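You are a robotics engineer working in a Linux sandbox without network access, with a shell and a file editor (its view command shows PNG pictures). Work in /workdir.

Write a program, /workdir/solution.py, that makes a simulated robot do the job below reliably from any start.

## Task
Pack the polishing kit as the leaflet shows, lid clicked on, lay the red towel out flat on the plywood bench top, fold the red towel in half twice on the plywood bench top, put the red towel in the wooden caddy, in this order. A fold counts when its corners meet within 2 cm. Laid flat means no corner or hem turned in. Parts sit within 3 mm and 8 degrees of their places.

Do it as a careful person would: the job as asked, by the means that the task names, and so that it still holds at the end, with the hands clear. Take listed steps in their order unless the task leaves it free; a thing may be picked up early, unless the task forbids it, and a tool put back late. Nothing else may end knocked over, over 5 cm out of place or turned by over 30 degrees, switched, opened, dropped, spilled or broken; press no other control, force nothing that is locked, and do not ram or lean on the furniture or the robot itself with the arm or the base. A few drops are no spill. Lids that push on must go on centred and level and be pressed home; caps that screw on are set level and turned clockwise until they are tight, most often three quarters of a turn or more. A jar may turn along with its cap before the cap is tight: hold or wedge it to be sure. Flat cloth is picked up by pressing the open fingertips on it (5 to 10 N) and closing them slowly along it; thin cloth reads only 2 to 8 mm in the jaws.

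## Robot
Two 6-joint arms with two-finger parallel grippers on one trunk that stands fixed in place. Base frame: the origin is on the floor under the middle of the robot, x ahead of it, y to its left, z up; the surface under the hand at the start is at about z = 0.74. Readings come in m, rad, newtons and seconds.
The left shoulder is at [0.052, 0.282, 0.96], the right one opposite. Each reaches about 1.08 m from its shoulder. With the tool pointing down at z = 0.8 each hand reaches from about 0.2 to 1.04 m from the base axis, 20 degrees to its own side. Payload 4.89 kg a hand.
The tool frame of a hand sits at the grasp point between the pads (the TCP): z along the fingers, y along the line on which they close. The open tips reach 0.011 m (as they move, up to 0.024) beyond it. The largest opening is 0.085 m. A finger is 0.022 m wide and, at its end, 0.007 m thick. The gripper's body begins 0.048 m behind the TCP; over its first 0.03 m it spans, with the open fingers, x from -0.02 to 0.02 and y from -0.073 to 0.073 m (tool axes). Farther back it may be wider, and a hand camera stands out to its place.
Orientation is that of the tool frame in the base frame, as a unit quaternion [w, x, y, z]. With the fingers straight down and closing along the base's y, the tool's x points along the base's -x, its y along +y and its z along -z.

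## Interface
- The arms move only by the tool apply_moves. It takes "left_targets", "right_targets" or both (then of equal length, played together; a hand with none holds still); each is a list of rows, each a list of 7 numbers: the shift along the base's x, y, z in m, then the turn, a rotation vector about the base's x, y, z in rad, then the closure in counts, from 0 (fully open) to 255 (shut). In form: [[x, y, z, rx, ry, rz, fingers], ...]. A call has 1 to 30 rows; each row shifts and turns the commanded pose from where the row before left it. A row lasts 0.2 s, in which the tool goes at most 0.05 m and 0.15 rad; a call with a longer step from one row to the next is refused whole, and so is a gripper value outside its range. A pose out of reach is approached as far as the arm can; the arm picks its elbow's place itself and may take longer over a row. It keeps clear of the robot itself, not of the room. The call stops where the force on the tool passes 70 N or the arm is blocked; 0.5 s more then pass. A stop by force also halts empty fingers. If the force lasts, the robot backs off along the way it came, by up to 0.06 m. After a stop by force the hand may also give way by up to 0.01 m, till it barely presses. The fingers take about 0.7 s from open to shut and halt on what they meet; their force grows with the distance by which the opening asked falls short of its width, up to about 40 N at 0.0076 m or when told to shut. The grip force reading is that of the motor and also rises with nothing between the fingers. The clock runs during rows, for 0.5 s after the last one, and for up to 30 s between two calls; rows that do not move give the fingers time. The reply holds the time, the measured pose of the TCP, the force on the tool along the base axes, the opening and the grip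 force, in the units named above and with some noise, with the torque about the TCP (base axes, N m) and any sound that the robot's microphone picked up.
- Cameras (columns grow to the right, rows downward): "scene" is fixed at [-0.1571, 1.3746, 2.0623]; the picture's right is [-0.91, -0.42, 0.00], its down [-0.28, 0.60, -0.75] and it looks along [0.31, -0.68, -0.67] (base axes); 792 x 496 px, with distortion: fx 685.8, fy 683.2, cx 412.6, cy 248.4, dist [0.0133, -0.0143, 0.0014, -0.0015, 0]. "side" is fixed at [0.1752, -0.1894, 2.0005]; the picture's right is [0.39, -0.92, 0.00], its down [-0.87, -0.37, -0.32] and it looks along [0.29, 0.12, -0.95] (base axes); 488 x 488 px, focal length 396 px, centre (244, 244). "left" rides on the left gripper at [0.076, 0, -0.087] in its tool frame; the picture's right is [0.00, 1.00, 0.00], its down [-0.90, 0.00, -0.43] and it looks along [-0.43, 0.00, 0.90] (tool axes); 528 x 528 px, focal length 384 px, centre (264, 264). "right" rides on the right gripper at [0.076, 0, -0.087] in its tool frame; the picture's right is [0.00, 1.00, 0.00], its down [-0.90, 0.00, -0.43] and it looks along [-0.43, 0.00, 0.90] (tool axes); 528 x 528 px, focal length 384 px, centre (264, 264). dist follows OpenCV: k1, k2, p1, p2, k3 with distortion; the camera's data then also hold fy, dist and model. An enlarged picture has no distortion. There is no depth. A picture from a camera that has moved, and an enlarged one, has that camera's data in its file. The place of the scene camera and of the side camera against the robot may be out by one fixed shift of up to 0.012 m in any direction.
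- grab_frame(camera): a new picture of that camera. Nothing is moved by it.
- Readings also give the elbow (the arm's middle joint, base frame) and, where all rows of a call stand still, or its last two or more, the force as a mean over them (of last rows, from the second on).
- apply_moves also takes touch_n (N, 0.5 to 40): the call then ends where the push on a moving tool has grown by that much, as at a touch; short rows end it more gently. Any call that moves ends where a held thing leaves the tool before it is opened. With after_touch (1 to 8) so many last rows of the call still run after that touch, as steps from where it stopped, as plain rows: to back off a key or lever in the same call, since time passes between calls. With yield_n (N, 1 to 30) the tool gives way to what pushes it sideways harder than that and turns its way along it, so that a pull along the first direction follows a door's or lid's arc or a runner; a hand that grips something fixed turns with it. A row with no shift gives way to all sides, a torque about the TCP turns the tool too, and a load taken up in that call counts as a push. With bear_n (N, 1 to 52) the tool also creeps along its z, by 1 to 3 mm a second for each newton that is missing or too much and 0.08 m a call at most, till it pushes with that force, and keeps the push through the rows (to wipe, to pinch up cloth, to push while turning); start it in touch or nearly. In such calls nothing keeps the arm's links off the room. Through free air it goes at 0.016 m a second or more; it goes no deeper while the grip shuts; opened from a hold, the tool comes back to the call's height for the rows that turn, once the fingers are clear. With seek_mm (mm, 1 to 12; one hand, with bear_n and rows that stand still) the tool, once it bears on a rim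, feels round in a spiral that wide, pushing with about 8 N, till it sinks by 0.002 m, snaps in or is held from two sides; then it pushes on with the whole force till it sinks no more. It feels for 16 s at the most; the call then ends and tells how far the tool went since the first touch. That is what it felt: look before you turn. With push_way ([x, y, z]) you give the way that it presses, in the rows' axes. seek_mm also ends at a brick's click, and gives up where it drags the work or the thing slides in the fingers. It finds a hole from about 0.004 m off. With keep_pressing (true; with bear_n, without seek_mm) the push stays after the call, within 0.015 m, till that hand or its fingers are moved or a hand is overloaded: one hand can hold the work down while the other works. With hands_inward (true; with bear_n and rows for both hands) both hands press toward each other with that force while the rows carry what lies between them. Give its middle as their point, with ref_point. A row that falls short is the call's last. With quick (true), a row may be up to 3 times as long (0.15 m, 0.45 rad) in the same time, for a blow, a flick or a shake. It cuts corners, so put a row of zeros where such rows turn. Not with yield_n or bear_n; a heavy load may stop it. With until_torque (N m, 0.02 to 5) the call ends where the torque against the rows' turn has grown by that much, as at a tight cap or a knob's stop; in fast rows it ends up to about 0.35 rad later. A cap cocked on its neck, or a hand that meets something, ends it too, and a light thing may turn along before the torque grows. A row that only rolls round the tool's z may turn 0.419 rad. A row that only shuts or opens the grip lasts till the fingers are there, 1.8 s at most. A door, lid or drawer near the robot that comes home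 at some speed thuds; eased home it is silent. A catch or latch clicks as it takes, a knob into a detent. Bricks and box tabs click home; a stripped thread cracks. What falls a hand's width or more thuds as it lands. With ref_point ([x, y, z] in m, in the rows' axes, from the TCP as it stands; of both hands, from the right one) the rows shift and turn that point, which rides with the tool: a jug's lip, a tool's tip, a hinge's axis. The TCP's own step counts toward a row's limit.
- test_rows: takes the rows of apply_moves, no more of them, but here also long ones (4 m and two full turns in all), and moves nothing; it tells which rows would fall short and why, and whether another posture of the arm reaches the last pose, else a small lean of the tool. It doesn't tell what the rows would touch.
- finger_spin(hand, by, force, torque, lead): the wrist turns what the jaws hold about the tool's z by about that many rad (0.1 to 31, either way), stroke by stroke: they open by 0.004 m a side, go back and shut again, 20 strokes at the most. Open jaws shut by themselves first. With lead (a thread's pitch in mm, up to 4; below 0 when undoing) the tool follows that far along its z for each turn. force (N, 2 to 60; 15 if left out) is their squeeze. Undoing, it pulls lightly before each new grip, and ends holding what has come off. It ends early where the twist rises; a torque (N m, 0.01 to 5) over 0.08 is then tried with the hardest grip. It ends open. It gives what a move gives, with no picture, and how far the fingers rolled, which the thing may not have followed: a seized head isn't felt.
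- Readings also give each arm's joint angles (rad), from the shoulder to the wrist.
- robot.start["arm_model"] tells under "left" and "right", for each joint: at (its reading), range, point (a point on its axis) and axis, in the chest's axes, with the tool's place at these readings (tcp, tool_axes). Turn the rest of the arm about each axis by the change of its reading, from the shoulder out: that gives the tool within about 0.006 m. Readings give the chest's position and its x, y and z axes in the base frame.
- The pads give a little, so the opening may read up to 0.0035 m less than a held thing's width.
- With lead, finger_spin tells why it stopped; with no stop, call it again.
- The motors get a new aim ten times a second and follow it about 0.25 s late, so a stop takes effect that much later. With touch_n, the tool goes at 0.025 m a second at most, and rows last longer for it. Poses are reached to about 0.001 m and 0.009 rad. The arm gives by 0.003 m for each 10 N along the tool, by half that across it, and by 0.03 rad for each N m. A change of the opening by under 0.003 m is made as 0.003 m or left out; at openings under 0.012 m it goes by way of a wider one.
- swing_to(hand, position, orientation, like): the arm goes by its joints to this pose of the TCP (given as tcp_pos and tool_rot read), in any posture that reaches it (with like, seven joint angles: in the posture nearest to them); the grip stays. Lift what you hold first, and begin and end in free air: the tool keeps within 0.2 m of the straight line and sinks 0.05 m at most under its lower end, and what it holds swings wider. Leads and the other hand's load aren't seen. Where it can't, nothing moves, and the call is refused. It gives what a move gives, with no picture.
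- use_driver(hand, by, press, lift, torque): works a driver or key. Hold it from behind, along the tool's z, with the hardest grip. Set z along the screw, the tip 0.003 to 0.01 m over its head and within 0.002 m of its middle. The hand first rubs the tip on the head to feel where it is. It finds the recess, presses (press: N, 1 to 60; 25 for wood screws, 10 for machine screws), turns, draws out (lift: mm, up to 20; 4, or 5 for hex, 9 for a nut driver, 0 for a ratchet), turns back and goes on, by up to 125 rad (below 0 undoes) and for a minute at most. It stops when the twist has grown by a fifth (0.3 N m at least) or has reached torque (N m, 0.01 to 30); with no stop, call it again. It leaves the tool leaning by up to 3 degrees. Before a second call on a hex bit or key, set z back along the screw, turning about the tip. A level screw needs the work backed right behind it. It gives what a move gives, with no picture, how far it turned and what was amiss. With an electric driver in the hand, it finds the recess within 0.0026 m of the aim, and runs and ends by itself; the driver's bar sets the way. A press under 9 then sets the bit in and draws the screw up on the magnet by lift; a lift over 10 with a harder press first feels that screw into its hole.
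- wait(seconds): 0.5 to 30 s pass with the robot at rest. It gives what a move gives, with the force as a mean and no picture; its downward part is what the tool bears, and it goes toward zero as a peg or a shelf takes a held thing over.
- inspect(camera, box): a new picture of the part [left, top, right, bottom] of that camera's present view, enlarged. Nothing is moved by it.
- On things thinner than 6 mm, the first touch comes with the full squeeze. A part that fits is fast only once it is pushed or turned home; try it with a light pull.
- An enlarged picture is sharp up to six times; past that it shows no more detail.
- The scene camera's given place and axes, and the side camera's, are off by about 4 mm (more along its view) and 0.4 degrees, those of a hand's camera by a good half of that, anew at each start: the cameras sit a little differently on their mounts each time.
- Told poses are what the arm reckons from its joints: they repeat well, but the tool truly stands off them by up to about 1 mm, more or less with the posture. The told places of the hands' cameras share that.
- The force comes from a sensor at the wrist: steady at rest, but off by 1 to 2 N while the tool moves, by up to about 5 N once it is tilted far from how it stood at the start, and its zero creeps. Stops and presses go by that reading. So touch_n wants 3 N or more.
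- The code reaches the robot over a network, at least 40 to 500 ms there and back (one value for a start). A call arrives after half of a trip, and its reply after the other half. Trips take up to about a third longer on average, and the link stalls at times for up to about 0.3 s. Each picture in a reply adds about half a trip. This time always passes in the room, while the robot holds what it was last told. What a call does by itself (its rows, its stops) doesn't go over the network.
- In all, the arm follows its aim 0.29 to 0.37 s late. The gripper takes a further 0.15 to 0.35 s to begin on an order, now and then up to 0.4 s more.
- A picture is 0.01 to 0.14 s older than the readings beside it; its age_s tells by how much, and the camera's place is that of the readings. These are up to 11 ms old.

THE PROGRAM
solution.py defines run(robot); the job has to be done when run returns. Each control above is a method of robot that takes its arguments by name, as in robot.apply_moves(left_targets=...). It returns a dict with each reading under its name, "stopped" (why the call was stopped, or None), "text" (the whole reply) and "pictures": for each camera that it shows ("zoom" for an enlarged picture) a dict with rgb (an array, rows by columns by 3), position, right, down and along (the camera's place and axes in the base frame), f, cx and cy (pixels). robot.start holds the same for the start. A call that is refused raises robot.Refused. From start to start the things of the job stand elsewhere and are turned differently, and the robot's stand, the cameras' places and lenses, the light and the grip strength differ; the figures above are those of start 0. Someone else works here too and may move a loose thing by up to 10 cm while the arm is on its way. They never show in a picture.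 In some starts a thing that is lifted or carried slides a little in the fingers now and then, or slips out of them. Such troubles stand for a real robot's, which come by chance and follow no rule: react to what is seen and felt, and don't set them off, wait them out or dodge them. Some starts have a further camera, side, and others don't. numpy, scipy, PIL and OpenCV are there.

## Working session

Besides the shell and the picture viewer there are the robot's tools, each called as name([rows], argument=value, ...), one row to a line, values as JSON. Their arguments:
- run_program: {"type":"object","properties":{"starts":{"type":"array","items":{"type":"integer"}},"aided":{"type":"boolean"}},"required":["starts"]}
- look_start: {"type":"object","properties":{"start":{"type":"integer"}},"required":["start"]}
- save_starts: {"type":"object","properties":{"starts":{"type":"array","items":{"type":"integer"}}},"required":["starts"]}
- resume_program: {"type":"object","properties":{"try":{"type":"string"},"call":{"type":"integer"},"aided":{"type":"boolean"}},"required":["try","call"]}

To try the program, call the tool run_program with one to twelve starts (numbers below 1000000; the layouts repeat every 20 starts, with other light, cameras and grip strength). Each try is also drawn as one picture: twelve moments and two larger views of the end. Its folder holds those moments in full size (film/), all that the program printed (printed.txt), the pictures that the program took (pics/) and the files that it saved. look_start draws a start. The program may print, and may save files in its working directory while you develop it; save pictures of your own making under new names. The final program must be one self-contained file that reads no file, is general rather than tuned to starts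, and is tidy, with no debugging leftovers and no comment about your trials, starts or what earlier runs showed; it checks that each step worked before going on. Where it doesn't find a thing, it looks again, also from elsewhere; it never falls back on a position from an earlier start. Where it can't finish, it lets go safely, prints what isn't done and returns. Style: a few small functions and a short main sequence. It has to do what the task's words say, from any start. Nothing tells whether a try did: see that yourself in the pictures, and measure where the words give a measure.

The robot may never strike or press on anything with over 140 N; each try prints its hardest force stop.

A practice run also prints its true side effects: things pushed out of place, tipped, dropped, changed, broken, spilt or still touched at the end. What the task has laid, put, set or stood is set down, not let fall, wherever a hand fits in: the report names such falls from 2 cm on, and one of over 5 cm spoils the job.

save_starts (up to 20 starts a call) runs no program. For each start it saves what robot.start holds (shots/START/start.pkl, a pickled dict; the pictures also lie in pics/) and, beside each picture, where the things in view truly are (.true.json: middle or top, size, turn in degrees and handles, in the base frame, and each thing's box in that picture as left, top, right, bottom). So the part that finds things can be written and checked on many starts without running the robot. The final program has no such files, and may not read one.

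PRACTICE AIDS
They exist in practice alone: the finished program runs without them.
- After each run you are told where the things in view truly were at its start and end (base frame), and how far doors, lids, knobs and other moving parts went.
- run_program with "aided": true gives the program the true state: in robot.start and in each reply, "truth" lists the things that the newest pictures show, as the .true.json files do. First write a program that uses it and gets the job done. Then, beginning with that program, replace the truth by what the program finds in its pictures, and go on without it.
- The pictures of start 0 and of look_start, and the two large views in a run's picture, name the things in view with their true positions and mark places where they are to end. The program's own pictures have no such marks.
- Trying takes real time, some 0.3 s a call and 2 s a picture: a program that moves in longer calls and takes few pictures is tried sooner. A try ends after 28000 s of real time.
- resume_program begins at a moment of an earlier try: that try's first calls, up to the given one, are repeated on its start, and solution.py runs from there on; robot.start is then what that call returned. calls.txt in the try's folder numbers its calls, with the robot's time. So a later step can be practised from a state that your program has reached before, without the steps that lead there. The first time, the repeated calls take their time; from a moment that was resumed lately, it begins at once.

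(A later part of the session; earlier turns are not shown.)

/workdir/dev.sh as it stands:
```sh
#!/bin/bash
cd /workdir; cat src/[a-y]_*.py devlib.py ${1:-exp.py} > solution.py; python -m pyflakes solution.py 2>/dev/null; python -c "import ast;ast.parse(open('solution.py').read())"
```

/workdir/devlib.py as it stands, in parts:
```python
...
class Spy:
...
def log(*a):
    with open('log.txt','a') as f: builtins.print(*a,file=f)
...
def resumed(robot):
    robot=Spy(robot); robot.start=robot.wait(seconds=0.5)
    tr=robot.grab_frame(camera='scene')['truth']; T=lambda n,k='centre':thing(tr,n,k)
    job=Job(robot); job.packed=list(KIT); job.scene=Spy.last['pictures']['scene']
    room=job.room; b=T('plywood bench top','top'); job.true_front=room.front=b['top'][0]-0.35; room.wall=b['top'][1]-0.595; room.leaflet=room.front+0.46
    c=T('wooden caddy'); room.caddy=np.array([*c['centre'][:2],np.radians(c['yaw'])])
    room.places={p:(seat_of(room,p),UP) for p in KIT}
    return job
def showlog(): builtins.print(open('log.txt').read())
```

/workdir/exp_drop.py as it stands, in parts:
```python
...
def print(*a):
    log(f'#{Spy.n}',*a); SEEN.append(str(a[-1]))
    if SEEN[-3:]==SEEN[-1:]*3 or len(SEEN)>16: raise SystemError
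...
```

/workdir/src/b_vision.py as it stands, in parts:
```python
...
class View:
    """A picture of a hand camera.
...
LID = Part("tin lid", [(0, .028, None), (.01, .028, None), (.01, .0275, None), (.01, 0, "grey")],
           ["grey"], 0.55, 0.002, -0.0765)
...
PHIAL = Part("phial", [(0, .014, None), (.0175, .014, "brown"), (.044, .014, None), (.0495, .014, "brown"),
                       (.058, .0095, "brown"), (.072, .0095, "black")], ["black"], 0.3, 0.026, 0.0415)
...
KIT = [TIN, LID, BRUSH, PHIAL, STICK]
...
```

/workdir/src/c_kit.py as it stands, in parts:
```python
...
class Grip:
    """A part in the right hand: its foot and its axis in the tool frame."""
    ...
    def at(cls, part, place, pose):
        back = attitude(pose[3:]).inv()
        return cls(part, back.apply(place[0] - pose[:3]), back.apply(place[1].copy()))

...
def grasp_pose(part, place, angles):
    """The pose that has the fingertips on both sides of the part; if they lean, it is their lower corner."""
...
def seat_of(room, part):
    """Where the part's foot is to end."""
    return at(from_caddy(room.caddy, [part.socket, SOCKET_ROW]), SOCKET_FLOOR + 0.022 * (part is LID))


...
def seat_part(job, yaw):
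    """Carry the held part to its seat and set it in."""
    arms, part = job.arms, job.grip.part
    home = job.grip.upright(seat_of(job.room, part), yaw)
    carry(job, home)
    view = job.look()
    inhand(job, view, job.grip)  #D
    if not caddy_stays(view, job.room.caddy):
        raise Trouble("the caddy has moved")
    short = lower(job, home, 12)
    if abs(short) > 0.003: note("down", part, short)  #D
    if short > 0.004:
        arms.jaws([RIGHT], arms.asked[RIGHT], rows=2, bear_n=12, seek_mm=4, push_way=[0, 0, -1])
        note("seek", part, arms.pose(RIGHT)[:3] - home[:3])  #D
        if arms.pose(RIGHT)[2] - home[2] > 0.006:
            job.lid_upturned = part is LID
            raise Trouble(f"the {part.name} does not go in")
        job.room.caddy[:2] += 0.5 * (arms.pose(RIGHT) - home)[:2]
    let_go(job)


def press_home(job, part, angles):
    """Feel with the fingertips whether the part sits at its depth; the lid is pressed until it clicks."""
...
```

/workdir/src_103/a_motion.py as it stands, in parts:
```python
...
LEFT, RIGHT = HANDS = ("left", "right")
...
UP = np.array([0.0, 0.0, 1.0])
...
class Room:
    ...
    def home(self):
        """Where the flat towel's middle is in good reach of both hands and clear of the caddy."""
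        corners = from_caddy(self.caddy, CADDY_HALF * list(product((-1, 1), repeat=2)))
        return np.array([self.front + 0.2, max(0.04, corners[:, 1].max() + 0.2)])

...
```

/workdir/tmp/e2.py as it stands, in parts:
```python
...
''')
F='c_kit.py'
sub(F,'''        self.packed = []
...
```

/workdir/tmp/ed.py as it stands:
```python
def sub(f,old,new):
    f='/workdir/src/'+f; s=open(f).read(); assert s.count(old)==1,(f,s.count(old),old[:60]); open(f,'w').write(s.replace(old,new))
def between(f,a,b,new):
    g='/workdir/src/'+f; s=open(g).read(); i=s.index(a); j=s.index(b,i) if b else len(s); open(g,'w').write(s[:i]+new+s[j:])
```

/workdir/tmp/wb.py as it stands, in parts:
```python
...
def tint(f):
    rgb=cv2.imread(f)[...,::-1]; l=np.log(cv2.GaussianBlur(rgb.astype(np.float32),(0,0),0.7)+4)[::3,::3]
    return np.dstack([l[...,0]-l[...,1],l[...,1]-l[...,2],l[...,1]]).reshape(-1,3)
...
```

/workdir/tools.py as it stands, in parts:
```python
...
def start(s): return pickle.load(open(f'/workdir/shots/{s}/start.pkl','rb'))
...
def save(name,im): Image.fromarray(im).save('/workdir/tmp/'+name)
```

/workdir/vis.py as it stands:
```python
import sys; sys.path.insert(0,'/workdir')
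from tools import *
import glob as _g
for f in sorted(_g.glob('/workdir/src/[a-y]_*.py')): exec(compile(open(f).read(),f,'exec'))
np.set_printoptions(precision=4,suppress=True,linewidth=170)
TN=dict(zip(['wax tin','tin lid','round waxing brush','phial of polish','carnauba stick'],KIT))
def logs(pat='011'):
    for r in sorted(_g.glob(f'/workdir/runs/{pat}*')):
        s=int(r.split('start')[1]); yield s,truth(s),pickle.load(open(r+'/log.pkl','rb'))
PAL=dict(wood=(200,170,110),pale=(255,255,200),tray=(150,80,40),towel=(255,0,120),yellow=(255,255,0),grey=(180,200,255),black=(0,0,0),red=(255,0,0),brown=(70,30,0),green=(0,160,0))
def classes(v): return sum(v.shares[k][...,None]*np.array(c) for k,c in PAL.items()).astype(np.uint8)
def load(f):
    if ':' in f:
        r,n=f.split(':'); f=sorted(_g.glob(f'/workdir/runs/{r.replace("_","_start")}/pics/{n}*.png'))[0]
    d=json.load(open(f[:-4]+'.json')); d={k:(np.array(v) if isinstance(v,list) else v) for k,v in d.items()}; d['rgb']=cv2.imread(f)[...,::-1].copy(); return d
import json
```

save_starts(starts=[260,261,262,263,264,265,266,267,268,269,270,271,272,273,274,275,276,277,278,279])

```text
shots/260: start.pkl, pics/000_scene.true.json, pics/000_right.true.json, pics/000_left.true.json, pics/000_side.true.json
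shots/261: start.pkl, pics/000_scene.true.json, pics/000_right.true.json, pics/000_left.true.json, pics/000_side.true.json
shots/262: start.pkl, pics/000_scene.true.json, pics/000_right.true.json, pics/000_left.true.json, pics/000_side.true.json
shots/263: start.pkl, pics/000_scene.true.json, pics/000_right.true.json, pics/000_left.true.json, pics/000_side.true.json
shots/264: start.pkl, pics/000_scene.true.json, pics/000_right.true.json, pics/000_left.true.json, pics/000_side.true.json
shots/265: start.pkl, pics/000_scene.true.json, pics/000_right.true.json, pics/000_left.true.json, pics/000_side.true.json
shots/266: start.pkl, pics/000_scene.true.json, pics/000_right.true.json, pics/000_left.true.json, pics/000_side.true.json
shots/267: start.pkl, pics/000_scene.true.json, pics/000_right.true.json, pics/000_left.true.json, pics/000_side.true.json
shots/268: start.pkl, pics/000_scene.true.json, pics/000_right.true.json, pics/000_left.true.json, pics/000_side.true.json
shots/269: start.pkl, pics/000_scene.true.json, pics/000_right.true.json, pics/000_left.true.json, pics/000_side.true.json
shots/270: start.pkl, pics/000_scene.true.json, pics/000_right.true.json, pics/000_left.true.json, pics/000_side.true.json
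shots/271: start.pkl, pics/000_scene.true.json, pics/000_right.true.json, pics/000_left.true.json, pics/000_side.true.json
shots/272: start.pkl, pics/000_scene.true.json, pics/000_right.true.json, pics/000_left.true.json, pics/000_side.true.json
shots/273: start.pkl, pics/000_scene.true.json, pics/000_right.true.json, pics/000_left.true.json, pics/000_side.true.json
shots/274: start.pkl, pics/000_scene.true.json, pics/000_right.true.json, pics/000_left.true.json, pics/000_side.true.json
shots/275: start.pkl, pics/000_scene.true.json, pics/000_right.true.json, pics/000_left.true.json, pics/000_side.true.json
shots/276: start.pkl, pics/000_scene.true.json, pics/000_right.true.json, pics/000_left.true.json, pics/000_side.true.json
shots/277: start.pkl, pics/000_scene.true.json, pics/000_right.true.json, pics/000_left.true.json, pics/000_side.true.json
shots/278: start.pkl, pics/000_scene.true.json, pics/000_right.true.json, pics/000_left.true.json, pics/000_side.true.json
shots/279: start.pkl, pics/000_scene.true.json, pics/000_right.true.json, pics/000_left.true.json, pics/000_side.true.json
```

save_starts(starts=[280,281,282,283,284,285,286,287,288,289,290,291,292,293,294,295,296,297,298,299])

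```text
shots/280: start.pkl, pics/000_scene.true.json, pics/000_right.true.json, pics/000_left.true.json, pics/000_side.true.json
shots/281: start.pkl, pics/000_scene.true.json, pics/000_right.true.json, pics/000_left.true.json, pics/000_side.true.json
shots/282: start.pkl, pics/000_scene.true.json, pics/000_right.true.json, pics/000_left.true.json, pics/000_side.true.json
shots/283: start.pkl, pics/000_scene.true.json, pics/000_right.true.json, pics/000_left.true.json, pics/000_side.true.json
shots/284: start.pkl, pics/000_scene.true.json, pics/000_right.true.json, pics/000_left.true.json, pics/000_side.true.json
shots/285: start.pkl, pics/000_scene.true.json, pics/000_right.true.json, pics/000_left.true.json, pics/000_side.true.json
shots/286: start.pkl, pics/000_scene.true.json, pics/000_right.true.json, pics/000_left.true.json, pics/000_side.true.json
shots/287: start.pkl, pics/000_scene.true.json, pics/000_right.true.json, pics/000_left.true.json, pics/000_side.true.json
shots/288: start.pkl, pics/000_scene.true.json, pics/000_right.true.json, pics/000_left.true.json, pics/000_side.true.json
shots/289: start.pkl, pics/000_scene.true.json, pics/000_right.true.json, pics/000_left.true.json, pics/000_side.true.json
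shots/290: start.pkl, pics/000_scene.true.json, pics/000_right.true.json, pics/000_left.true.json, pics/000_side.true.json
shots/291: start.pkl, pics/000_scene.true.json, pics/000_right.true.json, pics/000_left.true.json, pics/000_side.true.json
shots/292: start.pkl, pics/000_scene.true.json, pics/000_right.true.json, pics/000_left.true.json, pics/000_side.true.json
shots/293: start.pkl, pics/000_scene.true.json, pics/000_right.true.json, pics/000_left.true.json, pics/000_side.true.json
shots/294: start.pkl, pics/000_scene.true.json, pics/000_right.true.json, pics/000_left.true.json, pics/000_side.true.json
shots/295: start.pkl, pics/000_scene.true.json, pics/000_right.true.json, pics/000_left.true.json, pics/000_side.true.json
shots/296: start.pkl, pics/000_scene.true.json, pics/000_right.true.json, pics/000_left.true.json, pics/000_side.true.json
shots/297: start.pkl, pics/000_scene.true.json, pics/000_right.true.json, pics/000_left.true.json, pics/000_side.true.json
shots/298: start.pkl, pics/000_scene.true.json, pics/000_right.true.json, pics/000_left.true.json, pics/000_side.true.json
shots/299: start.pkl, pics/000_scene.true.json, pics/000_right.true.json, pics/000_left.true.json, pics/000_side.true.json
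```

```bash
cd /workdir; cat > tmp/cam.py <<'E'
from vis import *
import glob
rows=[]
for d in sorted(glob.glob('/workdir/shots/*'),key=lambda d:int(d.split('/')[-1])):
    s=int(d.split('/')[-1]); st=start(s)
    for h in HANDS:
        p=st['pictures'][h]; v=View(p); g=p['rgb'][...,1].astype(np.float32)
        wood=v.shares['wood']>0.5
        hf=g-cv2.GaussianBlur(g,(0,0),1.0); noise=1.48*np.median(abs(hf[wood]))
        gr=np.hypot(*np.gradient(cv2.GaussianBlur(g,(0,0),0.5))); gr2=np.hypot(*np.gradient(cv2.GaussianBlur(g,(0,0),2.5)))
        e=gr2>np.percentile(gr2,99); sharp=np.percentile(gr[e],80)/np.percentile(gr2[e],80)
        tw=v.shares['towel']>0.5; t=np.median(v.tint[tw],axis=0) if tw.sum()>3000 else np.full(3,np.nan)
        tr=v.shares['tray']>0.5; u=np.median(v.tint[tr],axis=0) if tr.sum()>5000 else np.full(3,np.nan)
        rows.append((s,h==RIGHT,*v.bench,noise,sharp,(p['rgb'][wood].max(1)>=254).mean(),*t,*u))
R=np.array(rows); np.save('/workdir/tmp/cam.npy',R)
for i,n in enumerate('rg gb g noise sharp clip t0 t1 t2 u0 u1 u2'.split()):
    c=R[:,2+i]; ok=np.flatnonzero(~np.isnan(c)); o=ok[np.argsort(c[ok])]
    f=lambda k:f"{int(R[k,0])}{'LR'[int(R[k,1])]}:{c[k]:.2f}"
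    print(n,'med %.2f'%np.median(c[ok]),'low',*map(f,o[:5]),'high',*map(f,o[-5:]))
E
./py tmp/cam.py
```

```text
rg med 0.11 low 222L:-0.00 229R:0.01 10L:0.02 24L:0.02 250L:0.03 high 38R:0.20 295R:0.20 52R:0.21 267R:0.24 292R:0.26
gb med 0.31 low 229R:0.20 27L:0.22 24L:0.22 222L:0.22 22R:0.23 high 293R:0.37 257R:0.38 296R:0.38 292R:0.41 267R:0.42
g med 5.08 low 34R:4.71 200R:4.72 20R:4.75 1R:4.75 30R:4.76 high 266L:5.33 284L:5.34 282L:5.36 214L:5.37 7L:5.45
noise med 1.40 low 4R:0.76 31R:0.81 298R:0.82 292R:0.84 256R:0.84 high 214R:2.33 263L:2.35 206R:2.36 43L:2.40 280R:2.47
sharp med 2.83 low 269L:2.12 256R:2.13 245L:2.13 51L:2.15 225L:2.17 high 263R:3.74 35R:3.78 294L:3.78 49R:3.81 52R:3.84
clip med 0.00 low 242L:0.00 246R:0.00 246L:0.00 245R:0.00 245L:0.00 high 214L:0.07 268L:0.08 221L:0.09 23L:0.11 7L:0.49
t0 med 0.72 low 266R:0.49 246R:0.51 286R:0.53 213R:0.56 207R:0.57 high 35L:0.74 291L:0.74 211L:0.75 240L:0.75 40L:0.75
t1 med -0.26 low 207R:-0.30 246R:-0.30 286R:-0.29 213R:-0.29 266R:-0.29 high 225L:-0.24 26L:-0.24 52L:-0.24 272L:-0.24 284L:-0.23
t2 med -0.90 low 35L:-0.99 243L:-0.97 12L:-0.97 22L:-0.97 215L:-0.97 high 207R:-0.57 266R:-0.56 213R:-0.54 246R:-0.54 286R:-0.52
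u0 med 0.23 low 200R:0.16 294R:0.17 214R:0.17 256R:0.17 20R:0.17 high 31R:0.25 292R:0.25 209R:0.25 254L:0.25 200L:0.26
u1 med 0.02 low 200R:-0.11 267R:-0.10 20R:-0.10 294R:-0.10 256R:-0.09 high 252R:0.04 18R:0.04 52R:0.04 292R:0.05 22R:0.05
u2 med -0.43 low 234L:-0.63 254L:-0.61 211R:-0.60 200L:-0.59 17R:-0.58 high 16R:-0.18 20R:-0.18 34R:-0.18 256R:-0.15 200R:-0.10
```

```bash
cd /workdir; ./dev.sh exp_light.py; cp -r src src_109
```

```text
(no output)
```

run_program(starts=[172,222,229,267,292,200,256,280,214,294,269,7], aided=true)

```text
start 172: the program ran to its end; ended at 608 s after 286 calls; force stops 0; side effects: none; picture: runs/114_start172/film.png
truly, at the start (base frame, m): wooden caddy middle [0.763, -0.422, 0.755], turned -11.0 degrees; wax tin middle [0.854, -0.156, 0.755], turned 84.0 degrees; round waxing brush middle [0.613, -0.146, 0.776], turned -63.0 degrees; phial of polish middle [0.722, -0.199, 0.776], turned -74.0 degrees; carnauba stick middle [0.787, -0.037, 0.765], turned 78.0 degrees; tin lid middle [0.703, -0.064, 0.745], turned -180.0 degrees; red towel middle [0.733, 0.164, 0.744], its own corners [[0.695, 0.133, 0.742], [0.604, -0.027, 0.741], [0.73, 0.206, 0.742], [0.874, 0.348, 0.741]], 68% lying open; plywood bench top top [0.84, -0.035, 0.74], turned -90.0 degrees; wooden caddy top [0.756, -0.458, 0.745], turned -11.0 degrees
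truly, at the end (base frame, m): wooden caddy middle [0.764, -0.422, 0.755], turned -11.0 degrees; wax tin middle [0.711, -0.297, 0.767], turned 82.0 degrees; round waxing brush middle [0.772, -0.309, 0.788], turned -63.0 degrees; phial of polish middle [0.826, -0.32, 0.788], turned -74.0 degrees; carnauba stick middle [0.873, -0.329, 0.777], turned 78.0 degrees; tin lid middle [0.711, -0.297, 0.779], turned 179.0 degrees; red towel middle [0.748, -0.461, 0.749], its own corners [[0.657, -0.517, 0.751], [0.654, -0.519, 0.748], [0.653, -0.519, 0.746], [0.663, -0.518, 0.754]], 26% lying open; plywood bench top top [0.84, -0.035, 0.74], turned -90.0 degrees; wooden caddy top [0.756, -0.458, 0.745], turned -11.0 degrees
spreads 4 slides 3 gaps 1:3 1:3 2:5 2:6 2:6 Y:10

start 222: the program ran to its end; ended at 760 s after 316 calls; force stops 0; side effects: none; picture: runs/114_start222/film.png
truly, at the start (base frame, m): wooden caddy middle [0.619, -0.336, 0.755], turned 6.0 degrees; wax tin middle [0.819, 0.041, 0.755], turned 124.0 degrees; round waxing brush middle [0.794, -0.154, 0.776], turned 0.0 degrees; phial of polish middle [0.518, -0.114, 0.776], turned -86.0 degrees; carnauba stick middle [0.698, 0.013, 0.765], turned -165.0 degrees; tin lid middle [0.837, -0.061, 0.745], turned -80.0 degrees; red towel middle [0.689, 0.226, 0.744], its own corners [[0.65, 0.197, 0.742], [0.552, 0.041, 0.741], [0.688, 0.268, 0.742], [0.838, 0.403, 0.741]], 68% lying open; plywood bench top top [0.79, 0.015, 0.74], turned -90.0 degrees; wooden caddy top [0.623, -0.373, 0.745], turned 6.0 degrees
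truly, at the end (base frame, m): wooden caddy middle [0.616, -0.336, 0.755], turned 5.0 degrees; wax tin middle [0.53, -0.231, 0.767], turned 128.0 degrees; round waxing brush middle [0.592, -0.226, 0.788], turned 0.0 degrees; phial of polish middle [0.647, -0.221, 0.788], turned -86.0 degrees; carnauba stick middle [0.695, -0.217, 0.777], turned -166.0 degrees; tin lid middle [0.53, -0.231, 0.78], turned -90.0 degrees; red towel middle [0.617, -0.379, 0.748], its own corners [[0.546, -0.461, 0.749], [0.545, -0.459, 0.748], [0.543, -0.46, 0.746], [0.551, -0.46, 0.753]], 26% lying open; plywood bench top top [0.79, 0.015, 0.74], turned -90.0 degrees; wooden caddy top [0.619, -0.373, 0.745], turned 5.0 degrees
spreads 4 slides 4 gaps 1:3 1:3 2:8 2:7 2:7 Y:8

start 229: the program ran to its end; ended at 675 s after 307 calls; force stops 0; side effects: none; picture: runs/114_start229/film.png
truly, at the start (base frame, m): wooden caddy middle [0.823, -0.503, 0.755], turned 8.0 degrees; wax tin middle [0.898, -0.14, 0.755], turned 18.0 degrees; round waxing brush middle [0.986, -0.274, 0.776], turned -80.0 degrees; phial of polish middle [0.831, -0.218, 0.776], turned -137.0 degrees; carnauba stick middle [0.74, -0.26, 0.765], turned 18.0 degrees; tin lid middle [0.795, -0.093, 0.745], turned -3.0 degrees; red towel middle [0.753, 0.137, 0.744], its own corners [[0.709, 0.116, 0.742], [0.581, -0.015, 0.741], [0.761, 0.178, 0.742], [0.935, 0.279, 0.741]], 68% lying open; plywood bench top top [0.89, -0.085, 0.74], turned -90.0 degrees; wooden caddy top [0.828, -0.54, 0.745], turned 8.0 degrees
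truly, at the end (base frame, m): wooden caddy middle [0.823, -0.502, 0.755], turned 8.0 degrees; wax tin middle [0.733, -0.401, 0.767], turned 19.0 degrees; round waxing brush middle [0.794, -0.392, 0.788], turned -79.0 degrees; phial of polish middle [0.849, -0.385, 0.788], turned -135.0 degrees; carnauba stick middle [0.897, -0.378, 0.777], turned 18.0 degrees; tin lid middle [0.733, -0.401, 0.779], turned -1.0 degrees; red towel middle [0.836, -0.533, 0.749], its own corners [[0.917, -0.605, 0.752], [0.917, -0.609, 0.748], [0.918, -0.607, 0.746], [0.915, -0.599, 0.754]], 26% lying open; plywood bench top top [0.89, -0.085, 0.74], turned -90.0 degrees; wooden caddy top [0.828, -0.539, 0.745], turned 8.0 degrees
#98 Trying again: the phial does not go in
#102 Also: the phial slipped out
spreads 4 slides 3 gaps 1:3 1:2 2:8 2:9 2:9 Y:10

start 267: the program ran to its end; ended at 642 s after 306 calls; force stops 0; side effects: none; picture: runs/114_start267/film.png
truly, at the start (base frame, m): wooden caddy middle [0.691, -0.268, 0.755], turned -91.0 degrees; wax tin middle [0.771, -0.012, 0.755], turned 172.0 degrees; round waxing brush middle [0.864, -0.079, 0.776], turned -67.0 degrees; phial of polish middle [0.599, -0.038, 0.776], turned 176.0 degrees; carnauba stick middle [0.666, -0.062, 0.765], turned 42.0 degrees; tin lid middle [0.766, -0.098, 0.745], turned 88.0 degrees; red towel middle [0.695, 0.205, 0.744], its own corners [[0.653, 0.179, 0.742], [0.539, 0.035, 0.741], [0.698, 0.246, 0.742], [0.861, 0.365, 0.741]], 68% lying open; plywood bench top top [0.84, 0.015, 0.74], turned -90.0 degrees; wooden caddy top [0.654, -0.268, 0.745], turned -91.0 degrees
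truly, at the end (base frame, m): wooden caddy middle [0.691, -0.268, 0.755], turned -91.0 degrees; wax tin middle [0.805, -0.193, 0.767], turned 138.0 degrees; round waxing brush middle [0.803, -0.256, 0.788], turned -147.0 degrees; phial of polish middle [0.803, -0.31, 0.788], turned 92.0 degrees; carnauba stick middle [0.802, -0.358, 0.777], turned -39.0 degrees; tin lid middle [0.805, -0.193, 0.779], turned 20.0 degrees; red towel middle [0.654, -0.269, 0.749], its own corners [[0.733, -0.193, 0.749], [0.731, -0.193, 0.747], [0.732, -0.195, 0.746], [0.729, -0.189, 0.752]], 25% lying open; plywood bench top top [0.84, 0.015, 0.74], turned -90.0 degrees; wooden caddy top [0.654, -0.267, 0.745], turned -91.0 degrees
spreads 6 slides 3 gaps 1:5 1:5 2:9 2:10 2:10 Y:6

start 292: the program ran to its end; ended at 865 s after 365 calls; force stops 0; side effects: none; picture: runs/114_start292/film.png
truly, at the start (base frame, m): wooden caddy middle [0.763, -0.422, 0.755], turned -11.0 degrees; wax tin middle [0.854, -0.156, 0.755], turned 84.0 degrees; round waxing brush middle [0.613, -0.146, 0.776], turned -63.0 degrees; phial of polish middle [0.722, -0.199, 0.776], turned -74.0 degrees; carnauba stick middle [0.787, -0.037, 0.765], turned 78.0 degrees; tin lid middle [0.703, -0.064, 0.745], turned -180.0 degrees; red towel middle [0.733, 0.164, 0.744], its own corners [[0.695, 0.133, 0.742], [0.604, -0.027, 0.741], [0.73, 0.206, 0.742], [0.874, 0.348, 0.741]], 68% lying open; plywood bench top top [0.84, -0.035, 0.74], turned -90.0 degrees; wooden caddy top [0.756, -0.458, 0.745], turned -11.0 degrees
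truly, at the end (base frame, m): wooden caddy middle [0.76, -0.42, 0.755], turned -12.0 degrees; wax tin middle [0.708, -0.295, 0.767], turned 83.0 degrees; round waxing brush middle [0.769, -0.308, 0.788], turned -64.0 degrees; phial of polish middle [0.823, -0.319, 0.788], turned -81.0 degrees; carnauba stick middle [0.87, -0.328, 0.777], turned 78.0 degrees; tin lid middle [0.708, -0.295, 0.779], turned 179.0 degrees; red towel middle [0.749, -0.461, 0.749], its own corners [[0.655, -0.515, 0.75], [0.66, -0.522, 0.747], [0.657, -0.52, 0.746], [0.661, -0.518, 0.753]], 26% lying open; plywood bench top top [0.84, -0.035, 0.74], turned -90.0 degrees; wooden caddy top [0.752, -0.457, 0.745], turned -12.0 degrees
#99 Trying again: the phial does not go in
#126 Trying again: the phial does not go in
#154 Trying again: the phial does not go in
spreads 4 slides 2 gaps 1:4 1:4 2:10 2:9 2:9 Y:8

start 200: the program ran to its end; ended at 626 s after 313 calls; force stops 0; side effects: none; picture: runs/114_start200/film.png
truly, at the start (base frame, m): wooden caddy middle [0.595, -0.325, 0.755], turned -96.0 degrees; wax tin middle [0.707, -0.134, 0.755], turned -45.0 degrees; round waxing brush middle [0.563, -0.151, 0.776], turned -95.0 degrees; phial of polish middle [0.395, -0.145, 0.776], turned -19.0 degrees; carnauba stick middle [0.437, -0.082, 0.765], turned 133.0 degrees; tin lid middle [0.604, -0.01, 0.745], turned 83.0 degrees; red towel middle [0.523, 0.196, 0.744], its own corners [[0.484, 0.166, 0.742], [0.386, 0.011, 0.741], [0.522, 0.238, 0.742], [0.672, 0.373, 0.741]], 68% lying open; plywood bench top top [0.69, 0.015, 0.74], turned -90.0 degrees; wooden caddy top [0.558, -0.321, 0.745], turned -96.0 degrees; leaflet middle [0.907, -0.102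, 0.873], turned -88.0 degrees
truly, at the end (base frame, m): wooden caddy middle [0.595, -0.325, 0.755], turned -96.0 degrees; wax tin middle [0.715, -0.261, 0.767], turned -46.0 degrees; round waxing brush middle [0.708, -0.324, 0.788], turned -72.0 degrees; phial of polish middle [0.701, -0.378, 0.788], turned 62.0 degrees; carnauba stick middle [0.696, -0.426, 0.777], turned 41.0 degrees; tin lid middle [0.715, -0.261, 0.779], turned 83.0 degrees; red towel middle [0.56, -0.322, 0.748], its own corners [[0.623, -0.411, 0.751], [0.622, -0.412, 0.748], [0.618, -0.413, 0.746], [0.623, -0.406, 0.753]], 26% lying open; plywood bench top top [0.69, 0.015, 0.74], turned -90.0 degrees; wooden caddy top [0.558, -0.321, 0.745], turned -96.0 degrees
spreads 6 slides 2 gaps 1:5 1:5 2:9 2:10 2:10 Y:8

start 256: the program ran to its end; ended at 653 s after 307 calls; force stops 0; side effects: none; picture: runs/114_start256/film.png
truly, at the start (base frame, m): wooden caddy middle [0.583, -0.327, 0.755], turned -122.0 degrees; wax tin middle [0.688, -0.065, 0.755], turned -87.0 degrees; round waxing brush middle [0.526, -0.062, 0.776], turned 159.0 degrees; phial of polish middle [0.644, 0.078, 0.776], turned 157.0 degrees; carnauba stick middle [0.375, -0.044, 0.765], turned -132.0 degrees; tin lid middle [0.604, -0.084, 0.745], turned 119.0 degrees; red towel middle [0.553, 0.244, 0.744], its own corners [[0.521, 0.206, 0.742], [0.461, 0.032, 0.741], [0.542, 0.284, 0.742], [0.657, 0.45, 0.741]], 68% lying open; plywood bench top top [0.69, 0.015, 0.74], turned -90.0 degrees; wooden caddy top [0.551, -0.307, 0.745], turned -122.0 degrees; leaflet middle [0.898, -0.193, 0.873], turned -92.0 degrees
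truly, at the end (base frame, m): wooden caddy middle [0.582, -0.328, 0.755], turned -122.0 degrees; wax tin middle [0.719, -0.323, 0.767], turned -87.0 degrees; round waxing brush middle [0.684, -0.376, 0.788], turned -155.0 degrees; phial of polish middle [0.655, -0.423, 0.788], turned -146.0 degrees; carnauba stick middle [0.629, -0.463, 0.777], turned -74.0 degrees; tin lid middle [0.719, -0.323, 0.779], turned 119.0 degrees; red towel middle [0.55, -0.309, 0.749], its own corners [[0.659, -0.286, 0.749], [0.655, -0.289, 0.748], [0.658, -0.291, 0.746], [0.654, -0.281, 0.751]], 27% lying open; plywood bench top top [0.69, 0.015, 0.74], turned -90.0 degrees; wooden caddy top [0.551, -0.308, 0.745], turned -122.0 degrees
spreads 5 slides 3 gaps 1:2 1:2 2:6 2:6 2:6 Y:10

start 280: the program ran to its end; ended at 640 s after 294 calls; force stops 0; side effects: none; picture: runs/114_start280/film.png
truly, at the start (base frame, m): wooden caddy middle [0.595, -0.324, 0.755], turned -96.0 degrees; wax tin middle [0.707, -0.134, 0.755], turned -45.0 degrees; round waxing brush middle [0.563, -0.15, 0.776], turned -95.0 degrees; phial of polish middle [0.395, -0.145, 0.776], turned -18.0 degrees; carnauba stick middle [0.437, -0.082, 0.765], turned 133.0 degrees; tin lid middle [0.604, -0.01, 0.745], turned 83.0 degrees; red towel middle [0.523, 0.196, 0.744], its own corners [[0.484, 0.167, 0.742], [0.386, 0.011, 0.741], [0.522, 0.238, 0.742], [0.672, 0.373, 0.741]], 68% lying open; plywood bench top top [0.69, 0.015, 0.74], turned -90.0 degrees; wooden caddy top [0.559, -0.32, 0.745], turned -96.0 degrees
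truly, at the end (base frame, m): wooden caddy middle [0.595, -0.325, 0.755], turned -96.0 degrees; wax tin middle [0.716, -0.261, 0.767], turned -45.0 degrees; round waxing brush middle [0.708, -0.324, 0.788], turned -72.0 degrees; phial of polish middle [0.702, -0.378, 0.788], turned 62.0 degrees; carnauba stick middle [0.697, -0.425, 0.777], turned 42.0 degrees; tin lid middle [0.716, -0.261, 0.779], turned 84.0 degrees; red towel middle [0.564, -0.328, 0.748], its own corners [[0.63, -0.413, 0.753], [0.635, -0.411, 0.748], [0.634, -0.411, 0.746], [0.631, -0.408, 0.754]], 26% lying open; plywood bench top top [0.69, 0.015, 0.74], turned -90.0 degrees; wooden caddy top [0.559, -0.321, 0.745], turned -96.0 degrees
spreads 4 slides 3 gaps 1:3 1:3 2:5 2:5 2:6 Y:5

start 214: the program ran to its end; ended at 722 s after 312 calls; force stops 0; side effects: none; picture: runs/114_start214/film.png
truly, at the start (base frame, m): wooden caddy middle [0.575, -0.339, 0.755], turned -116.0 degrees; wax tin middle [0.695, -0.104, 0.755], turned 71.0 degrees; round waxing brush middle [0.612, 0.009, 0.776], turned -165.0 degrees; phial of polish middle [0.433, -0.056, 0.776], turned 111.0 degrees; carnauba stick middle [0.387, 0.111, 0.765], turned 179.0 degrees; tin lid middle [0.568, -0.09, 0.745], turned -49.0 degrees; red towel middle [0.577, 0.262, 0.744], its own corners [[0.532, 0.242, 0.742], [0.403, 0.112, 0.741], [0.586, 0.303, 0.742], [0.761, 0.402, 0.741]], 68% lying open; plywood bench top top [0.69, 0.015, 0.74], turned -90.0 degrees; wooden caddy top [0.542, -0.323, 0.745], turned -116.0 degrees; leaflet middle [0.893, -0.034, 0.873], turned -91.0 degrees
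truly, at the end (base frame, m): wooden caddy middle [0.575, -0.339, 0.755], turned -116.0 degrees; wax tin middle [0.71, -0.32, 0.767], turned 70.0 degrees; round waxing brush middle [0.682, -0.376, 0.788], turned -120.0 degrees; phial of polish middle [0.658, -0.426, 0.788], turned 180.0 degrees; carnauba stick middle [0.636, -0.468, 0.777], turned -112.0 degrees; tin lid middle [0.71, -0.32, 0.779], turned -48.0 degrees; red towel middle [0.538, -0.319, 0.748], its own corners [[0.646, -0.291, 0.749], [0.641, -0.292, 0.747], [0.642, -0.295, 0.746], [0.641, -0.284, 0.751]], 27% lying open; plywood bench top top [0.69, 0.015, 0.74], turned -90.0 degrees; wooden caddy top [0.542, -0.323, 0.745], turned -116.0 degrees
spreads 4 slides 4 gaps 1:4 1:4 2:9 2:8 2:9 Y:11

start 294: the program ran to its end; ended at 733 s after 356 calls; force stops 0; side effects: none; picture: runs/114_start294/film.png
truly, at the start (base frame, m): wooden caddy middle [0.575, -0.339, 0.755], turned -116.0 degrees; wax tin middle [0.695, -0.104, 0.755], turned 71.0 degrees; round waxing brush middle [0.612, 0.008, 0.776], turned -165.0 degrees; phial of polish middle [0.433, -0.056, 0.776], turned 111.0 degrees; carnauba stick middle [0.388, 0.11, 0.765], turned 179.0 degrees; tin lid middle [0.568, -0.09, 0.745], turned -49.0 degrees; red towel middle [0.577, 0.262, 0.744], its own corners [[0.533, 0.242, 0.742], [0.403, 0.112, 0.741], [0.586, 0.303, 0.742], [0.761, 0.402, 0.741]], 68% lying open; plywood bench top top [0.69, 0.015, 0.74], turned -90.0 degrees; wooden caddy top [0.542, -0.323, 0.745], turned -116.0 degrees
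truly, at the end (base frame, m): wooden caddy middle [0.574, -0.34, 0.755], turned -116.0 degrees; wax tin middle [0.709, -0.32, 0.767], turned 70.0 degrees; round waxing brush middle [0.681, -0.377, 0.788], turned -119.0 degrees; phial of polish middle [0.657, -0.427, 0.788], turned 180.0 degrees; carnauba stick middle [0.635, -0.469, 0.777], turned -60.0 degrees; tin lid middle [0.709, -0.32, 0.779], turned -49.0 degrees; red towel middle [0.542, -0.321, 0.749], its own corners [[0.646, -0.289, 0.749], [0.645, -0.287, 0.748], [0.647, -0.288, 0.746], [0.641, -0.283, 0.752]], 26% lying open; plywood bench top top [0.69, 0.015, 0.74], turned -90.0 degrees; wooden caddy top [0.541, -0.323, 0.745], turned -116.0 degrees
#129 Trying again: the wax stick slipped out
spreads 5 slides 4 gaps 1:3 1:3 2:5 2:4 2:5 Y:7

start 269: the program ran to its end; ended at 651 s after 284 calls; force stops 0; side effects: none; picture: runs/114_start269/film.png
truly, at the start (base frame, m): wooden caddy middle [0.824, -0.503, 0.755], turned 8.0 degrees; wax tin middle [0.898, -0.139, 0.755], turned 18.0 degrees; round waxing brush middle [0.986, -0.274, 0.776], turned -80.0 degrees; phial of polish middle [0.831, -0.218, 0.776], turned -137.0 degrees; carnauba stick middle [0.74, -0.26, 0.765], turned 18.0 degrees; tin lid middle [0.795, -0.093, 0.745], turned -3.0 degrees; red towel middle [0.753, 0.137, 0.744], its own corners [[0.709, 0.117, 0.742], [0.581, -0.015, 0.741], [0.761, 0.179, 0.742], [0.935, 0.28, 0.741]], 68% lying open; plywood bench top top [0.89, -0.085, 0.74], turned -90.0 degrees; wooden caddy top [0.829, -0.54, 0.745], turned 8.0 degrees
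truly, at the end (base frame, m): wooden caddy middle [0.823, -0.502, 0.755], turned 8.0 degrees; wax tin middle [0.732, -0.401, 0.767], turned 21.0 degrees; round waxing brush middle [0.794, -0.393, 0.788], turned -80.0 degrees; phial of polish middle [0.848, -0.386, 0.788], turned -137.0 degrees; carnauba stick middle [0.897, -0.379, 0.777], turned 18.0 degrees; tin lid middle [0.732, -0.401, 0.78], turned -1.0 degrees; red towel middle [0.833, -0.535, 0.749], its own corners [[0.911, -0.609, 0.75], [0.918, -0.605, 0.748], [0.918, -0.606, 0.746], [0.913, -0.603, 0.753]], 26% lying open; plywood bench top top [0.89, -0.085, 0.74], turned -90.0 degrees; wooden caddy top [0.828, -0.539, 0.745], turned 8.0 degrees
spreads 4 slides 3 gaps 1:3 1:3 2:3 2:4 2:4 Y:8

start 7: the program ran to its end; ended at 589 s after 293 calls; force stops 0; side effects: none; picture: runs/114_start7/film.png
truly, at the start (base frame, m): wooden caddy middle [0.691, -0.268, 0.755], turned -91.0 degrees; wax tin middle [0.771, -0.011, 0.755], turned 172.0 degrees; round waxing brush middle [0.864, -0.079, 0.776], turned -67.0 degrees; phial of polish middle [0.599, -0.038, 0.776], turned 176.0 degrees; carnauba stick middle [0.666, -0.061, 0.765], turned 42.0 degrees; tin lid middle [0.766, -0.098, 0.745], turned 88.0 degrees; red towel middle [0.695, 0.205, 0.744], its own corners [[0.652, 0.18, 0.742], [0.539, 0.035, 0.741], [0.698, 0.247, 0.742], [0.861, 0.366, 0.741]], 68% lying open; plywood bench top top [0.84, 0.015, 0.74], turned -90.0 degrees; wooden caddy top [0.655, -0.268, 0.745], turned -91.0 degrees
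truly, at the end (base frame, m): wooden caddy middle [0.691, -0.268, 0.755], turned -91.0 degrees; wax tin middle [0.805, -0.192, 0.767], turned 138.0 degrees; round waxing brush middle [0.803, -0.256, 0.788], turned -147.0 degrees; phial of polish middle [0.802, -0.31, 0.788], turned 96.0 degrees; carnauba stick middle [0.802, -0.358, 0.777], turned -39.0 degrees; tin lid middle [0.805, -0.192, 0.779], turned 19.0 degrees; red towel middle [0.653, -0.269, 0.748], its own corners [[0.733, -0.191, 0.749], [0.733, -0.195, 0.748], [0.733, -0.197, 0.746], [0.728, -0.19, 0.751]], 26% lying open; plywood bench top top [0.84, 0.015, 0.74], turned -90.0 degrees; wooden caddy top [0.654, -0.267, 0.745], turned -91.0 degrees
spreads 4 slides 3 gaps 1:2 1:2 2:8 2:8 2:8 Y:8
```

```bash
cd /workdir; grep -E "phial|Trying|aside" runs/114_start292/log.txt | cut -c1-150; grep -E "phial|Trying|aside" runs/114_start229/log.txt | cut -c1-150; grep -h "inhand" runs/114*/log.txt runs/108*/log.txt | cut -c1-110 | head -40; ls runs/114_start292/pics | grep png | sed -n '26,50p' | tr '\n' ' '
```

```text
#88 track phial 0.650 [ 0.7 -3.   0. ]
#90 track phial 0.685 [-0.1  0.2  0. ]
#93 track phial 0.673 [-0.1 -0.1  0. ]
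#97 inhand phial 0.510 [4.5 0.9 0. ] true [ 0.8 -0.3  6.3] [73.]
#98 down phial 0.007
#99 seek phial [0.6 1.1 6.4]
#99 Trying again: the phial does not go in
#102 aside [ 0.2 -0.   6.5] [ 0.76 -0.16  0.79  0.   -0.    0.  ]
#112 track phial 0.634 [-0.6 -0.9  0. ]
#114 track phial 0.670 [-0.4  0.1  0. ]
#119 track phial 0.666 [-0.1  0.1  0. ]
#124 inhand phial 0.474 [ 5.7  0.8 -0. ] true [ 0.7 -0.4  9.5] [73.]
#125 down phial 0.009
#126 seek phial [0.5 0.4 9.1]
#126 Trying again: the phial does not go in
#130 aside [-0.  -0.2  9. ] [ 0.76 -0.16  0.79  0.   -0.    0.  ]
#140 track phial 0.634 [-0.4 -0.8  0. ]
#142 track phial 0.669 [-0.1  0.2  0. ]
#148 track phial 0.661 [-0.1 -0.3  0. ]
#152 inhand phial 0.507 [3.8 0.5 0. ] true [-0.3 -0.2  6.7] [72.]
#153 down phial 0.007
#154 seek phial [0.3 0.3 7.2]
#154 Trying again: the phial does not go in
#159 aside [0.1 0.2 7.4] [ 0.76 -0.16  0.79  0.   -0.    0.  ]
#169 track phial 0.622 [-0.7 -1.   0. ]
#171 track phial 0.653 [-0.3 -0.   0. ]
#177 track phial 0.661 [ 0.2 -0.1  0. ]
#86 track phial 0.632 [ 0.9 -0.2  0. ]
#88 track phial 0.656 [-0.4  0.2  0. ]
#91 track phial 0.652 [-0.9 -0.1  0. ]
#96 inhand phial 0.354 [13.2 -2.4 -0. ] true [-1.9  0.4 21. ] [75.]
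#97 down phial 0.034
#98 seek phial [ 2.9 -2.  22.7]
#98 Trying again: the phial does not go in
#102 Also: the phial slipped out
#110 track phial 0.640 [-0.8 -1.4  0. ]
#112 track phial 0.677 [-0.5  0.2  0. ]
#115 track phial 0.668 [-0.7 -0.1  0. ]
#25 inhand wax tin 0.847 [ 2.5  0.5 -0. ] true [0.1 0.  6. ] [31.]
#48 inhand tin lid 0.816 [-1.6  0.8  0. ] true [-2.9 -0.8 -3. ] [11.]
#96 inhand phial 0.354 [13.2 -2.4 -0. ] true [-1.9  0.4 21. ] [75.]
#75 inhand brush 0.593 [ 3.4  0.  -0. ] true [ 1.9 -0.   0.5] [72.]
#103 inhand phial 0.561 [1.3 0.9 0. ] true [1.  0.2 2.6] [72.]
#24 inhand wax tin 0.877 [ 1.5  0.2 -0. ] true [0.7 0.1 2.3] [31.]
#72 inhand brush 0.432 [-1.6  0.4 -0. ] true [ 2.2 -0.6 -0. ] [72.]
#96 inhand phial 0.531 [1.9 0.  0.2] true [ 2.5 -0.3  1. ] [72.]
#97 inhand phial 0.510 [4.5 0.9 0. ] true [ 0.8 -0.3  6.3] [73.]
#124 inhand phial 0.474 [ 5.7  0.8 -0. ] true [ 0.7 -0.4  9.5] [73.]
#152 inhand phial 0.507 [3.8 0.5 0. ] true [-0.3 -0.2  6.7] [72.]
#107 inhand phial 0.511 [ 3.  -0.6  0.9] true [0.  0.7 0.1] [72.]
#47 inhand tin lid 0.795 [ 0.9  0.  -0. ] true [-1.9 -0.1  0.8] [10.]
#70 inhand brush 0.375 [-4.8 -1.  -0. ] true [-0.8  0.4 -1. ] [73.]
#51 inhand tin lid 0.797 [0.3 0.7 0. ] true [-2.5 -0.6 -0.7] [11.]
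#49 inhand tin lid 0.922 [-0.  -0.1 -0. ] true [-2.7 -0.4  1.1] [11.]
#97 inhand phial 0.521 [ 3.1 -0.8  0.9] true [0.1 0.4 1.2] [72.]
#99 inhand brush 0.542 [ 0.9 -0.3 -0. ] true [ 2.6  0.2 -1.2] [73.]
113_right.png 115_right.png 118_right.png 123_right.png 137_right.png 139_right.png 142_right.png 144_right.png 149_right.png 155_right.png 169_right.png 171_right.png 173_right.png 175_right.png 182_right.png 186_right.png 201_right.png 204_right.png 206_right.png 208_right.png 214_right.png 222_right.png 233_right.png 235_right.png 237_right.png 
```

```bash
cd /workdir/tmp; cat > e3.py <<'E'
from ed import *
F='c_kit.py'
sub(F,'''        if arms.pose(RIGHT)[2] - home[2] > 0.006:
''','''        still = arms.pose(RIGHT)[2] - home[2]       # a part that has slid in the fingers is home early
        if still > 0.006 and (part is LID or still > max(0.012, short - 0.008)):
''')
E
python e3.py; cd ..; cat > exp_r.py <<'E'
def begin(job): pass
def run(robot):
    job=resumed(robot); arms=job.arms; tr=Spy.last['truth']; job.packed=KIT[:3]; part=PHIAL
    pose=arms.pose(RIGHT); arms.asked[RIGHT]=2*part.radius-0.016
    g=grasp_pose(part,(seat_of(job.room,part),UP),pose[3:]); job.grip=Grip.at(part,(seat_of(job.room,part),UP),np.r_[pose[:2],g[2:]]); del job.room.places[part]
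    global carry
    carry=lambda job,goal:None
    seat_part(job,pose[3]); log(press_home(job,part,pose[3:]))
    showlog()
E
./dev.sh exp_r.py; sed -n 93,100p runs/114_start229/calls.txt
```

```text
93 188.2 s apply_moves
94 192.3 s apply_moves
95 193.5 s apply_moves
96 193.6 s grab_frame
97 196.4 s apply_moves
98 203.9 s apply_moves
99 209.0 s apply_moves
100 211.1 s apply_moves
```

resume_program(try="114_start229", call=96, aided=true)

```text
start 229: the program ran to its end; ended at 221 s after 12 calls; force stops 0; side effects: none; picture: runs/115_start229/film.png
truly, at the start (base frame, m): wooden caddy middle [0.823, -0.503, 0.755], turned 8.0 degrees; wax tin middle [0.898, -0.14, 0.755], turned 18.0 degrees; round waxing brush middle [0.986, -0.274, 0.776], turned -80.0 degrees; phial of polish middle [0.831, -0.218, 0.776], turned -137.0 degrees; carnauba stick middle [0.74, -0.26, 0.765], turned 18.0 degrees; tin lid middle [0.795, -0.093, 0.745], turned -3.0 degrees; red towel middle [0.753, 0.137, 0.744], its own corners [[0.709, 0.116, 0.742], [0.581, -0.015, 0.741], [0.761, 0.178, 0.742], [0.935, 0.279, 0.741]], 68% lying open; plywood bench top top [0.89, -0.085, 0.74], turned -90.0 degrees; wooden caddy top [0.828, -0.54, 0.745], turned 8.0 degrees
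truly, at the end (base frame, m): wooden caddy middle [0.824, -0.502, 0.755], turned 8.0 degrees; wax tin middle [0.733, -0.401, 0.767], turned 18.0 degrees; round waxing brush middle [0.795, -0.393, 0.788], turned -79.0 degrees; phial of polish middle [0.85, -0.386, 0.788], turned -136.0 degrees; carnauba stick middle [0.74, -0.26, 0.765], turned 18.0 degrees; tin lid middle [0.733, -0.401, 0.779], turned -1.0 degrees; red towel middle [0.753, 0.137, 0.744], its own corners [[0.709, 0.116, 0.742], [0.581, -0.015, 0.741], [0.761, 0.178, 0.742], [0.935, 0.279, 0.741]], 68% lying open; plywood bench top top [0.89, -0.085, 0.74], turned -90.0 degrees; wooden caddy top [0.829, -0.539, 0.745], turned 8.0 degrees; leaflet middle [1.124, -0.262, 0.873], turned -91.0 degrees
#3 inhand phial 0.352 [18.8 -2.3 -0. ] true [ 1.6  1.8 21. ] [75.]
#4 down phial 0.034
#5 ! apply_moves stopped in row 2 (right hand): it sank and bears again, or is held from two sides; the commanded pose is now the measured one []
#5 seek phial [ 2.4 -2.7 22.6]
True
```

resume_program(try="114_start292", call=124, aided=true)

```text
start 292: the program ran to its end; ended at 317 s after 12 calls; force stops 0; side effects: none; picture: runs/116_start292/film.png
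truly, at the start (base frame, m): wooden caddy middle [0.763, -0.422, 0.755], turned -11.0 degrees; wax tin middle [0.854, -0.156, 0.755], turned 84.0 degrees; round waxing brush middle [0.613, -0.146, 0.776], turned -63.0 degrees; phial of polish middle [0.722, -0.199, 0.776], turned -74.0 degrees; carnauba stick middle [0.787, -0.037, 0.765], turned 78.0 degrees; tin lid middle [0.703, -0.064, 0.745], turned -180.0 degrees; red towel middle [0.733, 0.164, 0.744], its own corners [[0.695, 0.133, 0.742], [0.604, -0.027, 0.741], [0.73, 0.206, 0.742], [0.874, 0.348, 0.741]], 68% lying open; plywood bench top top [0.84, -0.035, 0.74], turned -90.0 degrees; wooden caddy top [0.756, -0.458, 0.745], turned -11.0 degrees
truly, at the end (base frame, m): wooden caddy middle [0.76, -0.42, 0.755], turned -11.0 degrees; wax tin middle [0.708, -0.296, 0.767], turned 83.0 degrees; round waxing brush middle [0.769, -0.308, 0.788], turned -64.0 degrees; phial of polish middle [0.823, -0.318, 0.788], turned -81.0 degrees; carnauba stick middle [0.787, -0.037, 0.765], turned 78.0 degrees; tin lid middle [0.708, -0.296, 0.779], turned 180.0 degrees; red towel middle [0.733, 0.164, 0.744], its own corners [[0.695, 0.133, 0.742], [0.604, -0.027, 0.741], [0.73, 0.206, 0.742], [0.874, 0.348, 0.741]], 68% lying open; plywood bench top top [0.84, -0.035, 0.74], turned -90.0 degrees; wooden caddy top [0.753, -0.457, 0.745], turned -11.0 degrees; leaflet middle [1.06, -0.202, 0.873], turned -86.0 degrees
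#3 inhand phial 0.478 [ 8.2  3.3 -0. ] true [ 1.1 -0.   9.5] [73.]
#4 down phial 0.009
#5 seek phial [0.4 0.1 8.7]
True
```

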